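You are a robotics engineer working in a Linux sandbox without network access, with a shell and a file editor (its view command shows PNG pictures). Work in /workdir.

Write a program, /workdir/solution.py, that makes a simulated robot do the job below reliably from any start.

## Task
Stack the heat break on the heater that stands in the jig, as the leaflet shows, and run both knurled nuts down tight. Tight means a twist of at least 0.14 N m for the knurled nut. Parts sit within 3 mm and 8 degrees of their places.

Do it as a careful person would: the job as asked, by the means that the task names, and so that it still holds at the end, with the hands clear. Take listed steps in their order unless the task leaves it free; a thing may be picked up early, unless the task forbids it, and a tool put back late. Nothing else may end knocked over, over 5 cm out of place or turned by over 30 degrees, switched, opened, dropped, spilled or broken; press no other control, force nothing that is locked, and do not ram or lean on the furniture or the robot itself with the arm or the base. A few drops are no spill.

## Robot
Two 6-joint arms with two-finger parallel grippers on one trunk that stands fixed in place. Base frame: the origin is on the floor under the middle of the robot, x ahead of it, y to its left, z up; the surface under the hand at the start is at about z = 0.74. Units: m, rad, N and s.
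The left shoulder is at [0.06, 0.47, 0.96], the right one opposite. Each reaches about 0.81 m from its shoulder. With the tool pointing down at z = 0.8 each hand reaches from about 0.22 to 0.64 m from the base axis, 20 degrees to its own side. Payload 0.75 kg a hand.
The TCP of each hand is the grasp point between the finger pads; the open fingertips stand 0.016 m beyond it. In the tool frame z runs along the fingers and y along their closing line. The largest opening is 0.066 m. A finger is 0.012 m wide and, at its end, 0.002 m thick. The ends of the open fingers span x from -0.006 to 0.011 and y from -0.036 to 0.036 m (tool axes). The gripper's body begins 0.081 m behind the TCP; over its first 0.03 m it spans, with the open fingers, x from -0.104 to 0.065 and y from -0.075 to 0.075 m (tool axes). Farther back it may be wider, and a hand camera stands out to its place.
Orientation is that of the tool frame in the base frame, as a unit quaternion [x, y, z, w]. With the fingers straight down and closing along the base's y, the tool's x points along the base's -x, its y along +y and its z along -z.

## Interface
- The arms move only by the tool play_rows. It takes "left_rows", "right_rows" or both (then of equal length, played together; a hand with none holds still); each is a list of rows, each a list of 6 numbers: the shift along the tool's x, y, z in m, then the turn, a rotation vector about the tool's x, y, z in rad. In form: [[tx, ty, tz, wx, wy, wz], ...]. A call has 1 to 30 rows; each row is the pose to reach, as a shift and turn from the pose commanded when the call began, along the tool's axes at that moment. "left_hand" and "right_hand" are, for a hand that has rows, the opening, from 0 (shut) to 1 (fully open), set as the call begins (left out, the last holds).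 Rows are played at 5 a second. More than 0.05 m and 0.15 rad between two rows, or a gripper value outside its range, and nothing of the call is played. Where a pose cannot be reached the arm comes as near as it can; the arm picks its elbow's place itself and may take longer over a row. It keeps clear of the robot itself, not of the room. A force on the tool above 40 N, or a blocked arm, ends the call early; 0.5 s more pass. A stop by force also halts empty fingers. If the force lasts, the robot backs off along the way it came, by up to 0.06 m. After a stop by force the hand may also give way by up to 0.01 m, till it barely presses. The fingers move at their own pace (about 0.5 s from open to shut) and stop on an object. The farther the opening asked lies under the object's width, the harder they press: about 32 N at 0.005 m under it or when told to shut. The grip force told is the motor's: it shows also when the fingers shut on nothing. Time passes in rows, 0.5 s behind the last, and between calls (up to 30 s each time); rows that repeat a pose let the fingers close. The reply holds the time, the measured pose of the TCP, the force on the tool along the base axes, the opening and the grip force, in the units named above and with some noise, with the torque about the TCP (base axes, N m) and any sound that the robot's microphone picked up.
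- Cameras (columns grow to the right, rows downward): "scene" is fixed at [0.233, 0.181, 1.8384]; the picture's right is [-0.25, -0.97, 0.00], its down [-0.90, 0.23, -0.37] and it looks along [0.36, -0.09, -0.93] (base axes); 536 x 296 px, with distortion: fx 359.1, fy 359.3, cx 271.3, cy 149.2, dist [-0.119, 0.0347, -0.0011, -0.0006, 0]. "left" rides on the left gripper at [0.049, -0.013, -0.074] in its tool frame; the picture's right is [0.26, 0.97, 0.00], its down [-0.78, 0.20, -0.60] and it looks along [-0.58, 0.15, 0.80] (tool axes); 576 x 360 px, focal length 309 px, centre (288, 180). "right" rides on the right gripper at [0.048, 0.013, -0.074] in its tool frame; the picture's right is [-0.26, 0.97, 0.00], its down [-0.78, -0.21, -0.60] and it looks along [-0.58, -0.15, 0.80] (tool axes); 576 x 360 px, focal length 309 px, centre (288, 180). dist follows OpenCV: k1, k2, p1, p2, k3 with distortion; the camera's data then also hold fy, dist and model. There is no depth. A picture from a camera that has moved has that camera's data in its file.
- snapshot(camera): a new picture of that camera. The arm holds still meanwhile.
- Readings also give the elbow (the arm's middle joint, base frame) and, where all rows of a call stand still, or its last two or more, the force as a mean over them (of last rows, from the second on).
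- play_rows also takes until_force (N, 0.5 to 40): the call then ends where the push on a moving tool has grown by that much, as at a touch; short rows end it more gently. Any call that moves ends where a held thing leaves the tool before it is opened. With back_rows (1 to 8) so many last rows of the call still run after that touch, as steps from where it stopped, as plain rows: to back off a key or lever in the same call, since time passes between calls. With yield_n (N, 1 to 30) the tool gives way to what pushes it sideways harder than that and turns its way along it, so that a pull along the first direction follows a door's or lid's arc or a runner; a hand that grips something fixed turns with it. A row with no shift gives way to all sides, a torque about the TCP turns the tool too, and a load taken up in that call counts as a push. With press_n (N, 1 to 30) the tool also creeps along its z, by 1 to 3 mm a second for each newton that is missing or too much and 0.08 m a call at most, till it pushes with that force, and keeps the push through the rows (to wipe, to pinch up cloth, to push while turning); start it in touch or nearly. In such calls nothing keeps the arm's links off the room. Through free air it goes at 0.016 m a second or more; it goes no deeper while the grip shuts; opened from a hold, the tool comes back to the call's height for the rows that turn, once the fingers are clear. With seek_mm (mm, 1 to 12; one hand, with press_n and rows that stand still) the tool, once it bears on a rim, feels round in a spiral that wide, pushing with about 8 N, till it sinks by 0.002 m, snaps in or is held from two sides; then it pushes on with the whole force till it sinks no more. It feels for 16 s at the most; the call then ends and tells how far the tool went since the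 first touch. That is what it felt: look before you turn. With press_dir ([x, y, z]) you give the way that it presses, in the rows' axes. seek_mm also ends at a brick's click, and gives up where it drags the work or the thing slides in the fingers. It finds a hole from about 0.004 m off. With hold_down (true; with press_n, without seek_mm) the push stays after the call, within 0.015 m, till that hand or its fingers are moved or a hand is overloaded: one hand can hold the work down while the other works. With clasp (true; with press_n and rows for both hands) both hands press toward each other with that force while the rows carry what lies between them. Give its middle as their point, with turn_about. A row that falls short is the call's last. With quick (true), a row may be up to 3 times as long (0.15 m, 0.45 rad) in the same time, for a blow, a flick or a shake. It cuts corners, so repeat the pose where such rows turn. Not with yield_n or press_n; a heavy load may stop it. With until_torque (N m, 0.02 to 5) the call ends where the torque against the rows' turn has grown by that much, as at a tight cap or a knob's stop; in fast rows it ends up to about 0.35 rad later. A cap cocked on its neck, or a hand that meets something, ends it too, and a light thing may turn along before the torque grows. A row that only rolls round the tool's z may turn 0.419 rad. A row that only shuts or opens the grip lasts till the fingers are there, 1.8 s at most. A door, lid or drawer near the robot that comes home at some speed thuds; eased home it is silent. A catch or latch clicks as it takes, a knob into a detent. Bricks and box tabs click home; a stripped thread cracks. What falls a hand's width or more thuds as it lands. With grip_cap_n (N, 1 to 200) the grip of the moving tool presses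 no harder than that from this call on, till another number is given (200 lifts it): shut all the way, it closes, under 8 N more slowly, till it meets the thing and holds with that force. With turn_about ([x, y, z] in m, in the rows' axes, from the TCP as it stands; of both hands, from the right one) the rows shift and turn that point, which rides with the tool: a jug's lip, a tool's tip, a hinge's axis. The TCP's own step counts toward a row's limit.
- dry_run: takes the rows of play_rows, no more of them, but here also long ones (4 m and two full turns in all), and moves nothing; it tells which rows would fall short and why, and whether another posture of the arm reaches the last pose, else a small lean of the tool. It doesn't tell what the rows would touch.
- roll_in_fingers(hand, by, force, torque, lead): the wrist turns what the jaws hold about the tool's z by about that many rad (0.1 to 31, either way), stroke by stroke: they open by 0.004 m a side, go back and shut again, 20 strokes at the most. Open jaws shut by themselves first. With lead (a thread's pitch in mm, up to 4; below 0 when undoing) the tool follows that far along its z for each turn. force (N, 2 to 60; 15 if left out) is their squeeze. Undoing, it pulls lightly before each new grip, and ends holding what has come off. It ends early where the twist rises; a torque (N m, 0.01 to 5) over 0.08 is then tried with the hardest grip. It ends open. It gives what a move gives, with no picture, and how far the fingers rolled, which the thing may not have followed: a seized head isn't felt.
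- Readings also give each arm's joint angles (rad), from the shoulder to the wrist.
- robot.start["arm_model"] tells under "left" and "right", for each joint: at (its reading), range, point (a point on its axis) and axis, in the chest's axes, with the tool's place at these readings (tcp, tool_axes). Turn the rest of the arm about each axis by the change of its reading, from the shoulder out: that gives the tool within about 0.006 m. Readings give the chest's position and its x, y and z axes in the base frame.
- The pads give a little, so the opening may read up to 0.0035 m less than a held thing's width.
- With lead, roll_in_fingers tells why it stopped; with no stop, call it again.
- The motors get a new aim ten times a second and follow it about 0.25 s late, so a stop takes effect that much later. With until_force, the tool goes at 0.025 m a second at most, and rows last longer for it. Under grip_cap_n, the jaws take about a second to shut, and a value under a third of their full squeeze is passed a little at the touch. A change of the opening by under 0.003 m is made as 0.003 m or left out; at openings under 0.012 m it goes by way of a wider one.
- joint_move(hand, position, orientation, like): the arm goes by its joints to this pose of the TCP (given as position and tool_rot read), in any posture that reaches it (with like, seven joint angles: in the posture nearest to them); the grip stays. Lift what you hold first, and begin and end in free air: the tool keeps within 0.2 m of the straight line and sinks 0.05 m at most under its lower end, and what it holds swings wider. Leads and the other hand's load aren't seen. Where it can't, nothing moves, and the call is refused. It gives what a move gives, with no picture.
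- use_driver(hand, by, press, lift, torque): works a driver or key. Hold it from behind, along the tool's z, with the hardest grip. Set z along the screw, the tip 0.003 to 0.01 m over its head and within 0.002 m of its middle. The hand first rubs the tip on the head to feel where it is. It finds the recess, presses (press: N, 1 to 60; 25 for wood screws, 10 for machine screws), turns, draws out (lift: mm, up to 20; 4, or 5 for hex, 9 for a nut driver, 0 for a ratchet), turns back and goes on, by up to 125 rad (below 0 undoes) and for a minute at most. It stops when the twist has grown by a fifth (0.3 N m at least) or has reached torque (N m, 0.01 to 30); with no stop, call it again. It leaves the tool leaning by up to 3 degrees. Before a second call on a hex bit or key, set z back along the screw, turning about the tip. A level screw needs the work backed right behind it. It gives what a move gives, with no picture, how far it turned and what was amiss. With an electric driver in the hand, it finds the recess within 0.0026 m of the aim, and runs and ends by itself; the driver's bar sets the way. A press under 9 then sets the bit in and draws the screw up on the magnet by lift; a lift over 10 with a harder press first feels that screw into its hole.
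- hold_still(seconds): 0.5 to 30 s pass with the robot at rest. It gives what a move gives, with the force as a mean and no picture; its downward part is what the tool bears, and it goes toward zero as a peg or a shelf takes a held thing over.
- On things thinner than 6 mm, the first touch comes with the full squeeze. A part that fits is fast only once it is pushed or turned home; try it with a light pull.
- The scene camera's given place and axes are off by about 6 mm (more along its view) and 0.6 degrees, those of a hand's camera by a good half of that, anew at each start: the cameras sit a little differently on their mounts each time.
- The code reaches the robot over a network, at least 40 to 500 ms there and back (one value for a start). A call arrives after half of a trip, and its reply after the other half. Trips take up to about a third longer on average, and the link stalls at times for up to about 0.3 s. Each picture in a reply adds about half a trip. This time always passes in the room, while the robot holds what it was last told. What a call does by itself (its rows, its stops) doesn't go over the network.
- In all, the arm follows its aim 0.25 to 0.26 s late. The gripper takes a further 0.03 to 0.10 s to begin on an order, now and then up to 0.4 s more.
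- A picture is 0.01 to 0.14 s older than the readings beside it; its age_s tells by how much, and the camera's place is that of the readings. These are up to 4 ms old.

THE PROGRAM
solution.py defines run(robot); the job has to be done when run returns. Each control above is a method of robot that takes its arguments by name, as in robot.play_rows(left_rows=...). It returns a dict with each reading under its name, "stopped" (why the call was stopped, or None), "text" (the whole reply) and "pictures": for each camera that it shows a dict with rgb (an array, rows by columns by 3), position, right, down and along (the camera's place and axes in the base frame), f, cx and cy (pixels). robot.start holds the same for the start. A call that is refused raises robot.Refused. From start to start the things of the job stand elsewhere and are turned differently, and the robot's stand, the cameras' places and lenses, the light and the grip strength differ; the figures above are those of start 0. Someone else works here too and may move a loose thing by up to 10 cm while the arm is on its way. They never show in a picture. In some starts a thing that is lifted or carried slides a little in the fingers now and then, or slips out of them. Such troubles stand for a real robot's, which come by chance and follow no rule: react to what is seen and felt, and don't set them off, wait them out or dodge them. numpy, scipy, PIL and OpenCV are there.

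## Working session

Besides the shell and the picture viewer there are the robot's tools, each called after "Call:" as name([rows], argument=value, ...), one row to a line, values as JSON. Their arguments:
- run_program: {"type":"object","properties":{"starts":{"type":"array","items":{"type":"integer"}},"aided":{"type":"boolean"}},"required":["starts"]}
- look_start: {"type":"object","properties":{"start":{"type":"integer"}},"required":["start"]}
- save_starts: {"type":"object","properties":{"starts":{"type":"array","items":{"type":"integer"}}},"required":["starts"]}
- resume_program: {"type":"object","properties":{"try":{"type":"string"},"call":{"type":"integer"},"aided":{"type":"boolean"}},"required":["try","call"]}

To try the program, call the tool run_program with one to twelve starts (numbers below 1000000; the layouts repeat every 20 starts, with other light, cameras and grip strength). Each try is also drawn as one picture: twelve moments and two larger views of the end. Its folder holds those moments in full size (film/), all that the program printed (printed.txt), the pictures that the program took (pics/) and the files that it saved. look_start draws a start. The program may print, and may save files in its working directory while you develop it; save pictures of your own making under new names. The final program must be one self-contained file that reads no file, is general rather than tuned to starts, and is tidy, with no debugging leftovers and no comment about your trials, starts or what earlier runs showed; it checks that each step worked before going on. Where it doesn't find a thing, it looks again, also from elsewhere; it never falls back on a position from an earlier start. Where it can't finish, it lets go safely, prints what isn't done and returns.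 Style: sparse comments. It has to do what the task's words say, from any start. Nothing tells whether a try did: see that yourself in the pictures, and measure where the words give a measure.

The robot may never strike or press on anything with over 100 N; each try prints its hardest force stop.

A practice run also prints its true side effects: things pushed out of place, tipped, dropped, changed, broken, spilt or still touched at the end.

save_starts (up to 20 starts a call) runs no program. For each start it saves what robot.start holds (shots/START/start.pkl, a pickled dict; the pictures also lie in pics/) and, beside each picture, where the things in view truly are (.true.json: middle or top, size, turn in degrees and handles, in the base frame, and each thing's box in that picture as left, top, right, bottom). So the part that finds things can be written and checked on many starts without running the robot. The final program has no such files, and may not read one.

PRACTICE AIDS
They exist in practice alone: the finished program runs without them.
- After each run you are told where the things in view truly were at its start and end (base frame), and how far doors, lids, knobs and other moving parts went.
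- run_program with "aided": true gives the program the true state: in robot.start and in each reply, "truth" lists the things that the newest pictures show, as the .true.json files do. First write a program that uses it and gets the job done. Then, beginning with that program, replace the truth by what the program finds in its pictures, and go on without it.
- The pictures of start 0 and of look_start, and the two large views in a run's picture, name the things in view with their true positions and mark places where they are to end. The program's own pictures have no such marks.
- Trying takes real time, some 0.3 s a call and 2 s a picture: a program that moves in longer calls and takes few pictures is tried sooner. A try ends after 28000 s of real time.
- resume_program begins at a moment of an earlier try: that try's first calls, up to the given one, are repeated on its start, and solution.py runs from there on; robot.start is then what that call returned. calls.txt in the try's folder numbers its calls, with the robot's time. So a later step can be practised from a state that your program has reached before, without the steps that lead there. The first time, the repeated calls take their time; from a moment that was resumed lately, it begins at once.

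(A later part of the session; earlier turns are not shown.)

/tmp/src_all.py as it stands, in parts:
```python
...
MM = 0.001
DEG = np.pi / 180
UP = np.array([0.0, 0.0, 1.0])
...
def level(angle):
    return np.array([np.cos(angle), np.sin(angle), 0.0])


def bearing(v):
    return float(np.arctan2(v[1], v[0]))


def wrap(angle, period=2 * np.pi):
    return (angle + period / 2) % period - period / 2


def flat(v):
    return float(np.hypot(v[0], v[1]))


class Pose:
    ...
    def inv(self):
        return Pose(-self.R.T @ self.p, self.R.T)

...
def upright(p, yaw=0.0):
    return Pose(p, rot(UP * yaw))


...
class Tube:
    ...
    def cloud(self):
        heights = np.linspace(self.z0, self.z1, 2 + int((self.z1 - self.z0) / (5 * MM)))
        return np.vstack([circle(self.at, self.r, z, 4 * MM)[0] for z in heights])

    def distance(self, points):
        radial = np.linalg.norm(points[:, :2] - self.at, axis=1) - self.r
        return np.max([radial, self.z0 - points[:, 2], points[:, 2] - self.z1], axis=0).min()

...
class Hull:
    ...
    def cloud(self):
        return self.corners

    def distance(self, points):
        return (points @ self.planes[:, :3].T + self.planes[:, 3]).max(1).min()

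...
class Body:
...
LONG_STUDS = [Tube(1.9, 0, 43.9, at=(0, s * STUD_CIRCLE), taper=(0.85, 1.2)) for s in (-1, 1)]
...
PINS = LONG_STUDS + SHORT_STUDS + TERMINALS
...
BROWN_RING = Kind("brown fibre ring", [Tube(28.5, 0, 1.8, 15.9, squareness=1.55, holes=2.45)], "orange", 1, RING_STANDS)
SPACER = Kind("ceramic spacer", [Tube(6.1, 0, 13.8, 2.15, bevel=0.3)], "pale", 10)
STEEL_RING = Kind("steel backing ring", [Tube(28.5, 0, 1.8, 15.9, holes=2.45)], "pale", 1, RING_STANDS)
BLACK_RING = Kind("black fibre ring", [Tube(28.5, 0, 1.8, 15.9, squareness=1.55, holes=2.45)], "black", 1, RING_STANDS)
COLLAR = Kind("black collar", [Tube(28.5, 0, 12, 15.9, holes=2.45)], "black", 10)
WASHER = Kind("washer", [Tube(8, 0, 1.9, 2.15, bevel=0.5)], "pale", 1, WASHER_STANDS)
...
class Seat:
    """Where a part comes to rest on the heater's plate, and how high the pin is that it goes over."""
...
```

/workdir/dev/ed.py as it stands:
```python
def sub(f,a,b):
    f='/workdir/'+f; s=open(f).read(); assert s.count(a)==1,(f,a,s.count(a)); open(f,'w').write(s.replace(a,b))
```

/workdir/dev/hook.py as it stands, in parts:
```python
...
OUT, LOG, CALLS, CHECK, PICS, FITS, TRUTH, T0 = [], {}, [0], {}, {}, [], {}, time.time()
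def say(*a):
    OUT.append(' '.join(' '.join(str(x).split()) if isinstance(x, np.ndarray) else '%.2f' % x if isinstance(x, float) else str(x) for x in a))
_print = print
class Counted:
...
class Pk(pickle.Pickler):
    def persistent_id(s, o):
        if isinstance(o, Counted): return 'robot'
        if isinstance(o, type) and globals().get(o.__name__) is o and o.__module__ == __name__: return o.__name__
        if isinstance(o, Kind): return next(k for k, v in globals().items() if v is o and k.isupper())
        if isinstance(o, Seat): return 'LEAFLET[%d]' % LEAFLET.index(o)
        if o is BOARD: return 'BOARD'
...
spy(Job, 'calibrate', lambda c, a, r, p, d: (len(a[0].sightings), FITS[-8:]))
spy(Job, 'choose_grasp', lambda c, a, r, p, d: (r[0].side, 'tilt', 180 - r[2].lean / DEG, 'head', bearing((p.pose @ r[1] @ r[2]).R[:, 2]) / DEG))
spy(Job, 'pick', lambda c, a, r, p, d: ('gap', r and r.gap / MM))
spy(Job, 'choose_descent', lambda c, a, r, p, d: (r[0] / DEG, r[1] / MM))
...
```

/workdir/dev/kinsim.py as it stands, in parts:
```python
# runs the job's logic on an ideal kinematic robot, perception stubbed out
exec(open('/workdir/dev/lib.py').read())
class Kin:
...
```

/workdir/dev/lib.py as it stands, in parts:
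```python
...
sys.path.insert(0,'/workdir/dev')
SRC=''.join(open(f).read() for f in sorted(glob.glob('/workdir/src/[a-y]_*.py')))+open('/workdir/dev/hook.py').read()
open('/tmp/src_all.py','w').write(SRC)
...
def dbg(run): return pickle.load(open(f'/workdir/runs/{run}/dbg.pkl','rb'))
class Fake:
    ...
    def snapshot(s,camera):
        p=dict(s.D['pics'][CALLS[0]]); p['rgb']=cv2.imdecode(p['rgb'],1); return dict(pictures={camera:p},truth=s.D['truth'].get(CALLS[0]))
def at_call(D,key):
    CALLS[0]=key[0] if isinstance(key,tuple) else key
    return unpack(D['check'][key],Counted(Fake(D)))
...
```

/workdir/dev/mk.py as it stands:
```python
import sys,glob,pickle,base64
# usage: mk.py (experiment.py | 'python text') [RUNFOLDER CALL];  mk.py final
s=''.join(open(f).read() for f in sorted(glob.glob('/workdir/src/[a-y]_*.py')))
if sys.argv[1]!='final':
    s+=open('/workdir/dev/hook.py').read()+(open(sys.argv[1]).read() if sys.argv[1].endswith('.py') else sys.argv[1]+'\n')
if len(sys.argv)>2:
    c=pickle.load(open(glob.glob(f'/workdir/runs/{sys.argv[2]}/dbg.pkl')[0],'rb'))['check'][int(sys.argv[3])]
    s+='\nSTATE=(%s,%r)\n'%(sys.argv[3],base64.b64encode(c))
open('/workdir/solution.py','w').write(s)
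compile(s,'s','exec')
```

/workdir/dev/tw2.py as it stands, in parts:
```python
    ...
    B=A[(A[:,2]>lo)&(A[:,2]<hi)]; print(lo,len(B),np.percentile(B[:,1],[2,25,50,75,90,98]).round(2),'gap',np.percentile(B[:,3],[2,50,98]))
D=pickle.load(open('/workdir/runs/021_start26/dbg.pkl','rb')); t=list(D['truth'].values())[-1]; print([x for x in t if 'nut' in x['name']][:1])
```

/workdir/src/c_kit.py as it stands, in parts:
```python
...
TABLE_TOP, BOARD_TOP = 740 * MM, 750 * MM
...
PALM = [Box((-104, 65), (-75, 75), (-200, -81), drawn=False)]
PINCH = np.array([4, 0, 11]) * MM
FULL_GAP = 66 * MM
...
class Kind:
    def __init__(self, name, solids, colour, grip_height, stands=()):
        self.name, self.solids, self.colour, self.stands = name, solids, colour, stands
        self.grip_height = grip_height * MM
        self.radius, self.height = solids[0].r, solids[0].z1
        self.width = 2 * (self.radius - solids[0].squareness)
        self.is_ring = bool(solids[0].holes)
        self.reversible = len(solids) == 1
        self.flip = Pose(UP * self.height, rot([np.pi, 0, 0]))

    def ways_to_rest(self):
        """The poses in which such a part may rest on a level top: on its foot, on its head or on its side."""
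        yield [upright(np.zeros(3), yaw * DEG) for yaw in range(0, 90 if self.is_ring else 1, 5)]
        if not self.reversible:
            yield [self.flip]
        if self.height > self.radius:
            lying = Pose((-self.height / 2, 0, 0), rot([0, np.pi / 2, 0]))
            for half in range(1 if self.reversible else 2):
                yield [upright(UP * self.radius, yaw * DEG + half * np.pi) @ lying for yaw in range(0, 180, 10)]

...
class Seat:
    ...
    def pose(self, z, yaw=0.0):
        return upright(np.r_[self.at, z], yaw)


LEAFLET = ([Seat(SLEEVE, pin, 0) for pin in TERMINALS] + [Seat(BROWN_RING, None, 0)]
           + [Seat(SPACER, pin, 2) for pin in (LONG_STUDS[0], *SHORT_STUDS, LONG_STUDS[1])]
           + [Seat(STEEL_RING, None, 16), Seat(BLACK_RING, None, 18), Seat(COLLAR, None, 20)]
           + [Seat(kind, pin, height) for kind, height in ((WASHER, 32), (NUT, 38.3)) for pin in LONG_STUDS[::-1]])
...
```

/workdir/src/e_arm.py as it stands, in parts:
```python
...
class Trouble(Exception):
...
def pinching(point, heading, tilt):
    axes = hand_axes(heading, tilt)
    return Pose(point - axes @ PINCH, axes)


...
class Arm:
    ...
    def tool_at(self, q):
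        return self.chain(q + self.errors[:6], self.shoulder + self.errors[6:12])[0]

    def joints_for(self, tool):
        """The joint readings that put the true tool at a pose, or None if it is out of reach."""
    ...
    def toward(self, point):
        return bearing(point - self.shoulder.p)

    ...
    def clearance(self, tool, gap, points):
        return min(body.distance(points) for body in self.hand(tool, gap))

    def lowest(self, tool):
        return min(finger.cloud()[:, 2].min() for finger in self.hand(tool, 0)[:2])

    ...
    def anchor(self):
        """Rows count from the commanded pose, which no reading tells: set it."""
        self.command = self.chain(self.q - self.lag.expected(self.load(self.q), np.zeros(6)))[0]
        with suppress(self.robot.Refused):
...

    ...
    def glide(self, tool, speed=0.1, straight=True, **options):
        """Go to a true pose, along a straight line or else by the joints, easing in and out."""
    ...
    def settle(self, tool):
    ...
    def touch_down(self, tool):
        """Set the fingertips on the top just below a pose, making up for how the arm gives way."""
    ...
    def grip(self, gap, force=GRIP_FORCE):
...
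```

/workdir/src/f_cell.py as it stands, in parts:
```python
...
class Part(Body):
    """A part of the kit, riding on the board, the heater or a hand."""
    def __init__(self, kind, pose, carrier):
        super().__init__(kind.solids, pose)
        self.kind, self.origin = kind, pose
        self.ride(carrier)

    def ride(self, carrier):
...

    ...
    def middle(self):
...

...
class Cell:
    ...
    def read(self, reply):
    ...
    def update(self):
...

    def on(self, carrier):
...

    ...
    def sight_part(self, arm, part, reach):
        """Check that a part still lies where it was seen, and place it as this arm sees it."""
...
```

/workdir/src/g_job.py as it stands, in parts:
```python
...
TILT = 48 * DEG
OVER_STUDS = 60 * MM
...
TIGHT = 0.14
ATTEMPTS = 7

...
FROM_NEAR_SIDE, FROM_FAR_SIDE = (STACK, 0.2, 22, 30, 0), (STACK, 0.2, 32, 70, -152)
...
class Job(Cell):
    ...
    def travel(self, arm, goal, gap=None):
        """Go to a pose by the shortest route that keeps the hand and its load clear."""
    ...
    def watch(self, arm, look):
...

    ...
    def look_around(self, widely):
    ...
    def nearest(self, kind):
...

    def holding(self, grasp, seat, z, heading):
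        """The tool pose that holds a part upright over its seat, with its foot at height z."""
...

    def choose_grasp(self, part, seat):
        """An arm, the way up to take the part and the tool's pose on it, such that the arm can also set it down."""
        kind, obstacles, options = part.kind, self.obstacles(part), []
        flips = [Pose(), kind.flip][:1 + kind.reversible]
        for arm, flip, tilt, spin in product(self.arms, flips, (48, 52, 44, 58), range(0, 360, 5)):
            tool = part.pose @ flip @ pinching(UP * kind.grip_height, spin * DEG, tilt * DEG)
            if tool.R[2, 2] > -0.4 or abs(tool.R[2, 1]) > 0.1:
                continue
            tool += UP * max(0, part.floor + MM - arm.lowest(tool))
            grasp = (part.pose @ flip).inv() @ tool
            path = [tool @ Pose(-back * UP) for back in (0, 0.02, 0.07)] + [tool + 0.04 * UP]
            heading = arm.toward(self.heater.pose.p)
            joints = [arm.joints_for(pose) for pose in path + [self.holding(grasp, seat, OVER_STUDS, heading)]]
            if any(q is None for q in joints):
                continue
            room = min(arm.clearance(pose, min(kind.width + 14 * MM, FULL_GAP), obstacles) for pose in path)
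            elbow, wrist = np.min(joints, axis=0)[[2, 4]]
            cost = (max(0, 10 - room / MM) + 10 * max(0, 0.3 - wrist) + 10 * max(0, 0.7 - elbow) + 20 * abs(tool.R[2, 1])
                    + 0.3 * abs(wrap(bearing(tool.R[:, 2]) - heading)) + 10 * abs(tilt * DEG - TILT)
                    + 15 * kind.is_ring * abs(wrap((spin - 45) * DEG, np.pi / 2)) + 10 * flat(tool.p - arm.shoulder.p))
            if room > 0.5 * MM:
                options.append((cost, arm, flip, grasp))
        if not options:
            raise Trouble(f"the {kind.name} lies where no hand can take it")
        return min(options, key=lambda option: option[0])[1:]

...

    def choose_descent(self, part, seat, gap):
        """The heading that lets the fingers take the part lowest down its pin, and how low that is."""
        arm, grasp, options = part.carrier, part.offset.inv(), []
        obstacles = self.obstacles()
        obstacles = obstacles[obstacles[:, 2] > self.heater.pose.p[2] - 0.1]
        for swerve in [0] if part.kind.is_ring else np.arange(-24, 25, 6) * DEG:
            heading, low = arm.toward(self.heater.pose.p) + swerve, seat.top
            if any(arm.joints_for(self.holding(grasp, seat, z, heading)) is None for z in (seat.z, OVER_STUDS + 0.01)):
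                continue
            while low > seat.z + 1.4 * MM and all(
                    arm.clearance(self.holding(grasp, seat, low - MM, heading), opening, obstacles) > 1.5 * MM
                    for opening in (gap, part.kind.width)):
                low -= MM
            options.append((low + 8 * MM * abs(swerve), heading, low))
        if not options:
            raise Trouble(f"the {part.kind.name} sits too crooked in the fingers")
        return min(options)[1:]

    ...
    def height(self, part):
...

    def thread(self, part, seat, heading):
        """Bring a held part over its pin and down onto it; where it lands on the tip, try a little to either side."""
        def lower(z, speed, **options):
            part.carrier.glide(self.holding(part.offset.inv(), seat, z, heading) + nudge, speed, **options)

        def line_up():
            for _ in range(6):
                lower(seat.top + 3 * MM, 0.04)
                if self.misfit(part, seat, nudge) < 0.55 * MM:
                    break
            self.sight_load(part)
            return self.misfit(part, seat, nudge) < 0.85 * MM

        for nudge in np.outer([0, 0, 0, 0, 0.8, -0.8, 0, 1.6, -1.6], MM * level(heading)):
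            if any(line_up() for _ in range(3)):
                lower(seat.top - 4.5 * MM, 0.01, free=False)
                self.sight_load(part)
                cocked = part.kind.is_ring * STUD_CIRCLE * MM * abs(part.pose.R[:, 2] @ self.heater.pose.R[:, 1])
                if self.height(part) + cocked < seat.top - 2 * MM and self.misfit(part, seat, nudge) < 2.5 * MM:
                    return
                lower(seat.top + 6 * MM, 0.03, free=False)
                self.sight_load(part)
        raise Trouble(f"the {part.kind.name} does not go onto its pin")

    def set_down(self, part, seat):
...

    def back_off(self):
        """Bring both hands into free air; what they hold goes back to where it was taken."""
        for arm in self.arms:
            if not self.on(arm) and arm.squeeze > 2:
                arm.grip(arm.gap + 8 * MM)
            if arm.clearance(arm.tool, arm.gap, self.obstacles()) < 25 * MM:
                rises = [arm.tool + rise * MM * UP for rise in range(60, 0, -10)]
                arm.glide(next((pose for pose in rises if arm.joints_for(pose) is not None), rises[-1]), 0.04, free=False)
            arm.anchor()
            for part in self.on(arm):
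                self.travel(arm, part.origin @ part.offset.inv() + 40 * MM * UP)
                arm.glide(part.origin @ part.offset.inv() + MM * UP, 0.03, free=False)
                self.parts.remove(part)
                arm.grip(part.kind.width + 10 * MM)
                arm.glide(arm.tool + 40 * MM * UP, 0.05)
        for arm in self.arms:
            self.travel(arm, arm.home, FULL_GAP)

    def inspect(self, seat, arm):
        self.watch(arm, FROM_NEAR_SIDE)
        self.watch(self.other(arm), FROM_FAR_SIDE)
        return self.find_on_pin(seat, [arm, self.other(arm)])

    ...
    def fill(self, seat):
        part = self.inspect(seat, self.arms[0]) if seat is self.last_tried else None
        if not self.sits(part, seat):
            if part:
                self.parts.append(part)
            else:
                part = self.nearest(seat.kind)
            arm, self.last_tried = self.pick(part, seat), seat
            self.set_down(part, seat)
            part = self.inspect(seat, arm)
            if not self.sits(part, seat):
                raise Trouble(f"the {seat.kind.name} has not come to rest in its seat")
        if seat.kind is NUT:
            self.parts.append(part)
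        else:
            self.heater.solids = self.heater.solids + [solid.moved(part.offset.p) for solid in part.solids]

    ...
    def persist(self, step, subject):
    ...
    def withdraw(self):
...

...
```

```bash
cd /workdir && python3 - <<'E'
import sys; sys.path.insert(0,'dev')
from ed import sub
C,F,J='src/c_kit.py','src/f_cell.py','src/g_job.py'
s=open(J).read()
a=s.index('    def choose_grasp('); b=s.index('    def choose_descent(')
s=s[:a]+'''    def effort(self, arm, tool, kind, obstacles):
        """How awkward it is to bring the open hand to a pose and away again; infinite where that cannot be done."""
        path = [tool @ Pose(-back * UP) for back in (0, 0.02, 0.07)] + [tool + 0.04 * UP]
        joints = [arm.joints_for(pose) for pose in path]
        if any(q is None for q in joints):
            return np.inf
        room = min(arm.clearance(pose, kind.opening, obstacles) for pose in path) / MM
        elbow, wrist = np.min(joints, axis=0)[[2, 4]]
        strain = max(0, 0.3 - wrist) + max(0, 0.7 - elbow) + flat(tool.p - arm.shoulder.p)
        return max(0, 10 - room) + 10 * strain if room > 0.5 else np.inf

    def choose_grasp(self, part, seat=None):
        """An arm, the way up to take a part and the tool's pose on it; given a seat, such that it can be set down there."""
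        kind, obstacles, options = part.kind, self.obstacles(part), [(np.inf, None)]
        flips, tilts = [Pose(), kind.flip][:1 + kind.reversible], (48, 52, 44, 58) if seat else range(-135, 136, 15)
        for arm, flip, tilt, spin in product(self.arms, flips, tilts, range(0, 360, 5)):
            tool, heading = part.pose @ flip @ pinching(UP * kind.grip_height, spin * DEG, tilt * DEG), arm.toward(self.heater.pose.p)
            if tool.R[2, 2] > -0.45 or abs(tool.R[2, 1]) > 0.1:
                continue
            tool += UP * max(0, part.floor + MM - arm.lowest(tool))
            grasp = (part.pose @ flip).inv() @ tool
            if seat and arm.joints_for(self.holding(grasp, seat, OVER_STUDS, heading)) is None:
                continue
            cost = (self.effort(arm, tool, kind, obstacles) + 20 * abs(tool.R[2, 1])
                    + 15 * kind.is_ring * abs(wrap((spin - 45) * DEG, np.pi / 2))
                    + 0.3 * abs(wrap(bearing(tool.R[:, 1]) - np.pi / 2 - heading))
                    + (10 * abs(tilt * DEG - TILT) if seat else 3 * flat(tool.R[:, 2])))
            options.append((cost, (arm, flip, grasp)))
        return min(options, key=lambda option: option[0])[1]

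    def make_way(self, arm, tool):
        """Send the other arm to watch the stack, or home if it would be in this arm's way there."""
        other = self.other(arm)
        if min(arm.sign * (self.heater.pose.p - tool(-back * UP))[1] for back in (0, 0.27)) < 0.08:
            self.travel(other, other.home)
        else:
            self.watch(other, FROM_FAR_SIDE)

    def pick(self, part, arm, flip, grasp):
        part.offset = part.offset @ flip
        self.update()
        self.make_way(arm, part.pose @ grasp)
        self.travel(arm, part.pose @ grasp @ Pose(-70 * MM * UP), FULL_GAP)
        self.sight_part(arm, part, 5 * MM)
        arm.glide(part.pose @ grasp @ Pose(-12 * MM * UP), 0.06, gap=part.kind.opening)
        arm.settle(part.pose @ grasp)
        self.sight_part(arm, part, 2 * MM)
        if part.middle[2] < part.floor + 3 * MM:
            arm.touch_down(part.pose @ grasp)
        arm.grip(0)
        if abs(arm.gap + MM - part.kind.width) > 3 * MM:
            raise Trouble(f"the fingers missed the {part.kind.name}")
        part.pose += arm.tool.R[:, 1] * -arm.tool.inv()(part.middle)[1]
        part.ride(arm)
        arm.glide(arm.tool + 40 * MM * UP, 0.05)

    def clear_spots(self, arm, kind):
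        """Places on the arm's half of the board with room for a part, the roomiest first."""
        obstacles = self.obstacles()
        obstacles = obstacles[obstacles[:, 2] > BOARD_TOP + MM, :2]
        spots = self.board.pose(np.array(list(product(range(-120, 41, 20), range(-240, 241, 20), [0]))) * MM)
        spots = spots[arm.sign * (self.board.pose.p - spots)[:, 1] > 0.05]
        room = np.linalg.norm(spots[:, None, :2] - obstacles, axis=2).min(1) - kind.radius
        return spots[np.argsort(-room)[:np.sum(room > 12 * MM)]]

    def choose_parking(self, part):
        """A tool pose that leaves a held part standing, or else lying, where it can be taken to the stack from."""
        arm, kind, obstacles = part.carrier, part.kind, self.obstacles()
        standing = np.arctan2(-part.offset.R[0, 2], -part.offset.R[2, 2])
        turns = [0] + [np.pi] * kind.reversible + [np.pi / 2, -np.pi / 2] * kind.can_lie
        tilts = [tilt for tilt in wrap(standing + np.array(turns)) if abs(tilt) < 66 * DEG]
        for tilt, spot, heading in product(tilts + [TILT], self.clear_spots(arm, kind), np.arange(0, 360, 20) * DEG):
            tool = pinching(spot, heading, tilt)
            tool += UP * (spot[2] - min(arm.lowest(tool), Body(kind.solids, tool @ part.offset).cloud()[:, 2].min()))
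            if self.effort(arm, tool, kind, obstacles) < 8 and (
                    tilt == TILT or self.choose_grasp(Part(kind, tool @ part.offset, self.board), self.seats[0])):
                return tool
        raise Trouble(f"there is no place to leave the {kind.name}")

    def park(self, part):
        arm, tool = part.carrier, self.choose_parking(part)
        self.travel(self.other(arm), self.other(arm).home)
        self.travel(arm, tool + 40 * MM * UP)
        arm.glide(tool + 5 * MM * UP, 0.04)
        arm.glide(tool + -MM * UP, 0.01, free=False)
        self.parts.remove(part)
        arm.grip(part.kind.opening)
        arm.glide(tool + 40 * MM * UP, 0.04)

'''+s[b:]
a=s.index('    def back_off('); b=s.index('    def inspect(')
s=s[:a]+'''    def back_off(self):
        """Bring both hands into free air, and leave what they hold on the board."""
        for arm in self.arms:
            if not self.on(arm) and arm.squeeze > 2:
                arm.grip(arm.gap + 8 * MM)
            if arm.clearance(arm.tool, arm.gap, self.obstacles()) < 25 * MM or arm.lowest(arm.tool) < BOARD_TOP:
                rises = [arm.tool + rise * MM * UP for rise in range(60, 0, -10)]
                arm.glide(next((pose for pose in rises if arm.joints_for(pose) is not None), rises[-1]), 0.04, free=False)
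            arm.anchor()
            for part in self.on(arm):
                self.park(part)
        for arm in self.arms:
            self.travel(arm, arm.home, FULL_GAP)

'''+s[b:]
open(J,'w').write(s)
sub(J,'''            arm, self.last_tried = self.pick(part, seat), seat
            self.set_down(part, seat)
            part = self.inspect(seat, arm)
''','''            self.fetch(part, seat)
            self.last_tried = seat
            self.set_down(part, seat)
            part = self.inspect(seat, part.carrier)
''')
sub(J,'''    def clear_spots(''','''    def fetch(self, part, seat):
        direct = self.choose_grasp(part, seat)
        way = direct or self.choose_grasp(part)
        if not way:
            raise Trouble(f"the {part.kind.name} lies where no hand can take it")
        self.pick(part, *way)
        if not direct:
            raise Trouble(f"the {part.kind.name} has to be laid down and taken anew")

    def clear_spots(''')
sub(J,"ATTEMPTS = 7","ATTEMPTS = 10")
sub(J,'''        for nudge in np.outer([0, 0, 0, 0, 0.8, -0.8, 0, 1.6, -1.6], MM * level(heading)):
            if any(line_up() for _ in range(3)):
                lower(seat.top - 4.5 * MM, 0.01, free=False)
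''','''        for attempt in range(18):
            nudge = 0.35 * MM * max(attempt - 2, 0) ** 0.5 * level(2.4 * attempt)
            if any(line_up() for _ in range(3)):
                for _ in range(3):
                    if self.height(part) > seat.top - 2.5 * MM:
                        lower(seat.top - 4.5 * MM, 0.01, free=False)
''')
sub(J,"try a little to either side","try round about")
sub(F,"self.kind, self.origin = kind, pose","self.kind = kind")
sub(C,'''        self.is_ring = bool(solids[0].holes)
        self.reversible = len(solids) == 1
''','''        self.opening = min(self.width + 14 * MM, FULL_GAP)
        self.is_ring, self.reversible, self.can_lie = bool(solids[0].holes), len(solids) == 1, self.height > self.radius
''')
sub(C,"        if self.height > self.radius:\n","        if self.can_lie:\n")
sub('dev/hook.py',"lambda c, a, r, p, d: (r[0].side, 'tilt',","lambda c, a, r, p, d: ('none',) if not r else (r[0].side, 'tilt',")
sub('dev/hook.py',"('gap', r and r.gap / MM))","('gap', a[1].gap / MM))\nspy(Job, 'choose_parking', lambda c, a, r, p, d: (c.board.pose.inv()(r(PINCH)) / MM, 'tilt', 180 - r.lean / DEG, 'lean', (r @ p.offset).lean / DEG))")
sub('dev/hook.py',"def say(*a):\n","def say(*a):\n    if a[-1:] == ('none',) if isinstance(a[-1], str) else False: return\n")
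E
cat > dev/cover.py <<'E'
exec(open('/workdir/dev/lib.py').read())
D=dbg('021_start26'); ks=[k for k in D['check'] if not isinstance(k,tuple)]
job=at_call(D,ks[1]); rng=np.random.default_rng(0)
for kind,way in eval(sys.argv[1]):
    seat=next(s for s in LEAFLET if s.kind is kind); bad=[];n=0;t=time.time(); job.seats=[seat]; hops=[]
    job=at_call(D,ks[LEAFLET.index(seat)+1]); job.seats=[seat]
    while n<int(sys.argv[2]):
        at=np.r_[rng.uniform(-150,120),rng.uniform(-250,250),0]*MM; yaw=rng.uniform(0,360)
        p=Part(kind,job.board.pose@upright(at,yaw*DEG)@list(kind.ways_to_rest())[way][0],job.board)
        c=p.cloud(); c[:,2]=np.maximum(c[:,2],.752)
        if min(b.distance(c) for b in [job.board]+job.parts)<0.5*MM or p.distance(job.obstacles()[job.obstacles()[:,2]>.7505]*[1,1,0]+[0,0,.751])<0: continue
        n+=1
        try:
            if job.choose_grasp(p,seat): hops.append(0); continue
            w=job.choose_grasp(p)
            if not w: raise Trouble('x')
            p.carrier,p.offset=w[0],w[2].inv(); t1=time.time(); T=job.choose_parking(p); hops.append('%d/%ds'%((T@p.offset).lean/DEG,time.time()-t1))
        except Trouble as e: bad.append((*(at[:2]/MM).round().astype(int).tolist(),round(yaw),str(e)[:1]))
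    print(kind.name,way,len(bad),'of',n,bad,*hops,'time',round((time.time()-t)/n,1))
E
timeout 550 python3 dev/cover.py "[(SLEEVE,1),(STEEL_RING,0),(WASHER,0)]" 20 & timeout 550 python3 dev/cover.py "[(SPACER,1),(NUT,2),(NUT,1)]" 20; wait
```

```text
red sleeve 1 7 of 20 [(14, 115, 196, 'x'), (102, 158, 1, 'x'), (115, 93, 234, 'x'), (45, 13, 112, 'x'), (7, -101, 242, 't'), (106, -20, 273, 'x'), (-38, 117, 256, 'x')] 0 0 0 0 0 0 0 0 0 0 0 0 0 time 1.1
steel backing ring 0 4 of 20 [(72, -10, 84, 'x'), (69, 30, 104, 'x'), (72, -42, 299, 'x'), (88, 5, 124, 'x')] 0 0 0 0 0 0 0 0 0 0 0 0 0 0 0 0 time 2.2
washer 0 3 of 20 [(114, 45, 115, 'x'), (86, -14, 329, 'x'), (68, -6, 356, 'x')] 0 0 0 0 0 0 0 0 0 0 0 0 0 0 0 0 0 time 1.8
ceramic spacer 1 5 of 20 [(14, 115, 196, 'x'), (102, 158, 1, 't'), (115, 93, 234, 'x'), (45, 13, 112, 'x'), (10, -81, 141, 'x')] 0 0 0 0 0 0 0 0 0 0 0 0 0 0 0 time 1.2
knurled nut 2 9 of 20 [(106, -20, 273, 'x'), (-38, 117, 256, 't'), (72, -10, 84, 'x'), (55, 6, 334, 'x'), (-57, -35, 348, 't'), (2, -121, 87, 'x'), (69, 30, 104, 'x'), (109, -65, 199, 'x'), (72, -42, 299, 'x')] 0 56/9s 41/10s 0 0 0 0 0 41/10s 41/10s 42/7s time 4.2
knurled nut 1 20 of 20 [(26, -113, 253, 't'), (105, -187, 311, 't'), (-134, -60, 155, 't'), (-18, 238, 279, 't'), (88, 5, 124, 'x'), (119, -92, 66, 't'), (109, 213, 269, 't'), (31, 107, 60, 't'), (-43, 205, 202, 't'), (6, -153, 189, 't'), (-9, -206, 353, 't'), (4, -247, 278, 't'), (114, 45, 115, 'x'), (-99, 86, 70, 't'), (-130, 0, 268, 't'), (-102, -56, 23, 't'), (46, -206, 142, 't'), (86, -14, 329, 'x'), (-130, -215, 313, 't'), (32, -91, 256, 't')] time 10.5
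```

```bash
cd /workdir && python3 - <<'E'
import sys; sys.path.insert(0,'dev')
from ed import sub
C,F,J='src/c_kit.py','src/f_cell.py','src/g_job.py'
sub(J,'''        room = min(arm.clearance(pose, kind.opening, obstacles) for pose in path) / MM
''','''        bottom = min(arm.lowest(tool) + 0.5 * MM, tool(PALM[0].corners)[:, 2].min() - 5 * MM)
        room = min(arm.clearance(pose, kind.opening, obstacles[obstacles[:, 2] > bottom]) for pose in path) / MM
''')
sub(J,"range(-135, 136, 15)","range(-126, 127, 14)")
sub(J,"(48, 52, 44, 58)","(48, 52, 44, 56, 61)")
E
timeout 550 python3 dev/cover.py "[(SLEEVE,1),(STEEL_RING,0),(WASHER,0)]" 24 & timeout 550 python3 dev/cover.py "[(SPACER,1),(NUT,2),(NUT,1)]" 20; wait
```

```text
ceramic spacer 1 4 of 20 [(14, 115, 196, 'x'), (115, 93, 234, 'x'), (45, 13, 112, 'x'), (10, -81, 141, 'x')] 0 0 89/0s 0 0 0 0 0 0 0 0 0 0 0 0 0 time 0.3
knurled nut 2 7 of 20 [(106, -20, 273, 'x'), (72, -10, 84, 'x'), (55, 6, 334, 'x'), (2, -121, 87, 'x'), (69, 30, 104, 'x'), (109, -65, 199, 'x'), (72, -42, 299, 'x')] 89/0s 0 90/0s 0 0 0 0 90/0s 0 0 0 89/0s 89/0s time 0.3
knurled nut 1 3 of 20 [(88, 5, 124, 'x'), (114, 45, 115, 'x'), (86, -14, 329, 'x')] 90/0s 90/0s 90/0s 90/0s 90/0s 90/0s 90/0s 90/0s 90/0s 90/0s 90/0s 90/0s 90/0s 90/0s 90/0s 90/0s 90/0s time 0.8
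red sleeve 1 7 of 24 [(14, 115, 196, 'x'), (102, 158, 1, 'x'), (115, 93, 234, 'x'), (45, 13, 112, 'x'), (106, -20, 273, 'x'), (72, -10, 84, 'x'), (55, 6, 334, 'x')] 0 0 0 0 0 0 0 0 0 0 90/5s 0 0 89/0s 0 0 0 time 0.6
steel backing ring 0 5 of 24 [(69, 30, 104, 'x'), (72, -42, 299, 'x'), (88, 5, 124, 'x'), (114, 45, 115, 'x'), (86, -14, 329, 'x')] 0 0 0 0 0 0 0 0 0 0 0 0 0 0 0 0 0 0 0 time 1.3
washer 0 5 of 24 [(68, -6, 356, 'x'), (78, -38, 353, 'x'), (113, 2, 271, 'x'), (97, -12, 311, 'x'), (92, 42, 14, 'x')] 0 0 0 0 0 0 0 0 0 0 0 0 0 0 0 0 0 0 0 time 1.1
```

```bash
cd /workdir && python3 dev/kinsim.py 1 0 2>&1| cut -c1-150 | grep -v 'travel\|descent' | tail -32 | awk '{printf "%s | ", $0}' | sed 's/  */ /g; s/real [0-9]*//g'; echo; K=$(tail -1 dev/e14.py); cat > dev/e14.py <<'E'

def drop(job, seat, rng):
    part = job.nearest(seat.kind); job.fetch(part, seat); arm = part.carrier
    heading, _ = job.choose_descent(part, seat, part.kind.width + 7 * MM)
    q = arm.joints_for(job.holding(part.offset.inv(), seat, OVER_STUDS, heading)); share = rng.uniform(.05, .55)
    job.travel(arm, arm.tool_at(arm.q + (q - arm.q) * share))
    job.parts.remove(part); arm.grip(FULL_GAP)
    say('dropped', part.kind.name, job.board.pose.inv()(part.pose.p) / MM)
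_grip = Arm.grip
def grip_(s, gap, *a):
    _grip(s, gap, *a)
    if gap == 0 and s.lowest(s.tool) < BOARD_TOP + 2.5 * MM: say('   after grip low', (s.lowest(s.tool) - BOARD_TOP) / MM); s.robot.snapshot(camera=s.side)
Arm.grip = grip_
ATTEMPTS = 5
def main(robot):
    key = KEYS.index(round(robot.start['left_position'][0] + robot.start['right_position'][0], 4)); rng = np.random.default_rng(key)
    job = Job(robot); job.look_around(False)
    todo = [[Seat(BROWN_RING, None, 0), Seat(STEEL_RING, None, 2), Seat(BLACK_RING, None, 4), Seat(COLLAR, None, 6)], LEAFLET[:4],
            [Seat(SPACER, p, 0) for p in PINS[:4]], [Seat(WASHER, p, 0) for p in LONG_STUDS] + LEAFLET[-2:]][key % 4]
    rest = list(LEAFLET)
    for s in todo: rest.remove(next(x for x in rest if x.kind is s.kind))
    LEAFLET.extend(todo); job.seats = todo + rest
    for seat in todo:
        try: drop(job, seat, rng)
        except Trouble as t: say('drop trouble', t)
        job.withdraw(); job.look_around(False)
        try: job.persist(job.fill, seat)
        except Trouble as t: print('FAILED', t); job.withdraw(); job.look_around(False)
        job.seats.pop(0)
E
echo "$K" >> dev/e14.py; python3 - <<'E'
import sys; sys.path.insert(0,'dev')
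from ed import sub
sub('dev/hook.py',"if isinstance(o, Seat): return","if isinstance(o, Seat) and o in LEAFLET[:14]: return")
E
python3 dev/mk.py dev/e14.py
```

```text
looks [8, 5] | STEP 41 fill 0 red sleeve t 157.20  | 41 choose_grasp left tilt 48.00 head -45.00 | STEP 59 fill 1 red sleeve t 212.40  | 59 choose_grasp left tilt 48.00 head -45.00 | STEP 74 fill 2 brown fibre ring t 256.40  | 74 choose_grasp left tilt 48.00 head -45.00 | STEP 88 fill 3 ceramic spacer t 290.40  | 88 choose_grasp left tilt 48.00 head -50.00 | STEP 102 fill 4 ceramic spacer t 332.60  | 102 choose_grasp left tilt 48.00 head -60.00 | STEP 117 fill 5 ceramic spacer t 375.40  | 117 choose_grasp left tilt 48.00 head -50.00 | STEP 131 fill 6 ceramic spacer t 417.60  | 131 choose_grasp left tilt 48.00 head -55.00 | STEP 144 fill 7 steel backing ring t 450.40  | 144 choose_grasp left tilt 48.00 head -45.00 | STEP 157 fill 8 black fibre ring t 483.00  | 157 choose_grasp right tilt 48.00 head 45.00 | STEP 175 fill 9 black collar t 536.40  | 175 choose_grasp right tilt 48.00 head 45.00 | STEP 190 fill 10 washer t 572.00  | 190 choose_grasp right tilt 48.00 head 55.00 | STEP 205 fill 11 washer t 607.80  | 205 choose_grasp right tilt 48.00 head 55.00 | STEP 219 fill 12 knurled nut t 642.00  | 219 choose_grasp right tilt 48.00 head 45.00 | STEP 233 fill 13 knurled nut t 677.40  | 233 choose_grasp right tilt 48.00 head 50.00 | STEP 246 tighten 14 knurled nut t 708.80  | STEP 288 tighten 14 knurled nut t 819.20  | STEP 328 tighten 14 knurled nut t 920.40  | 
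```

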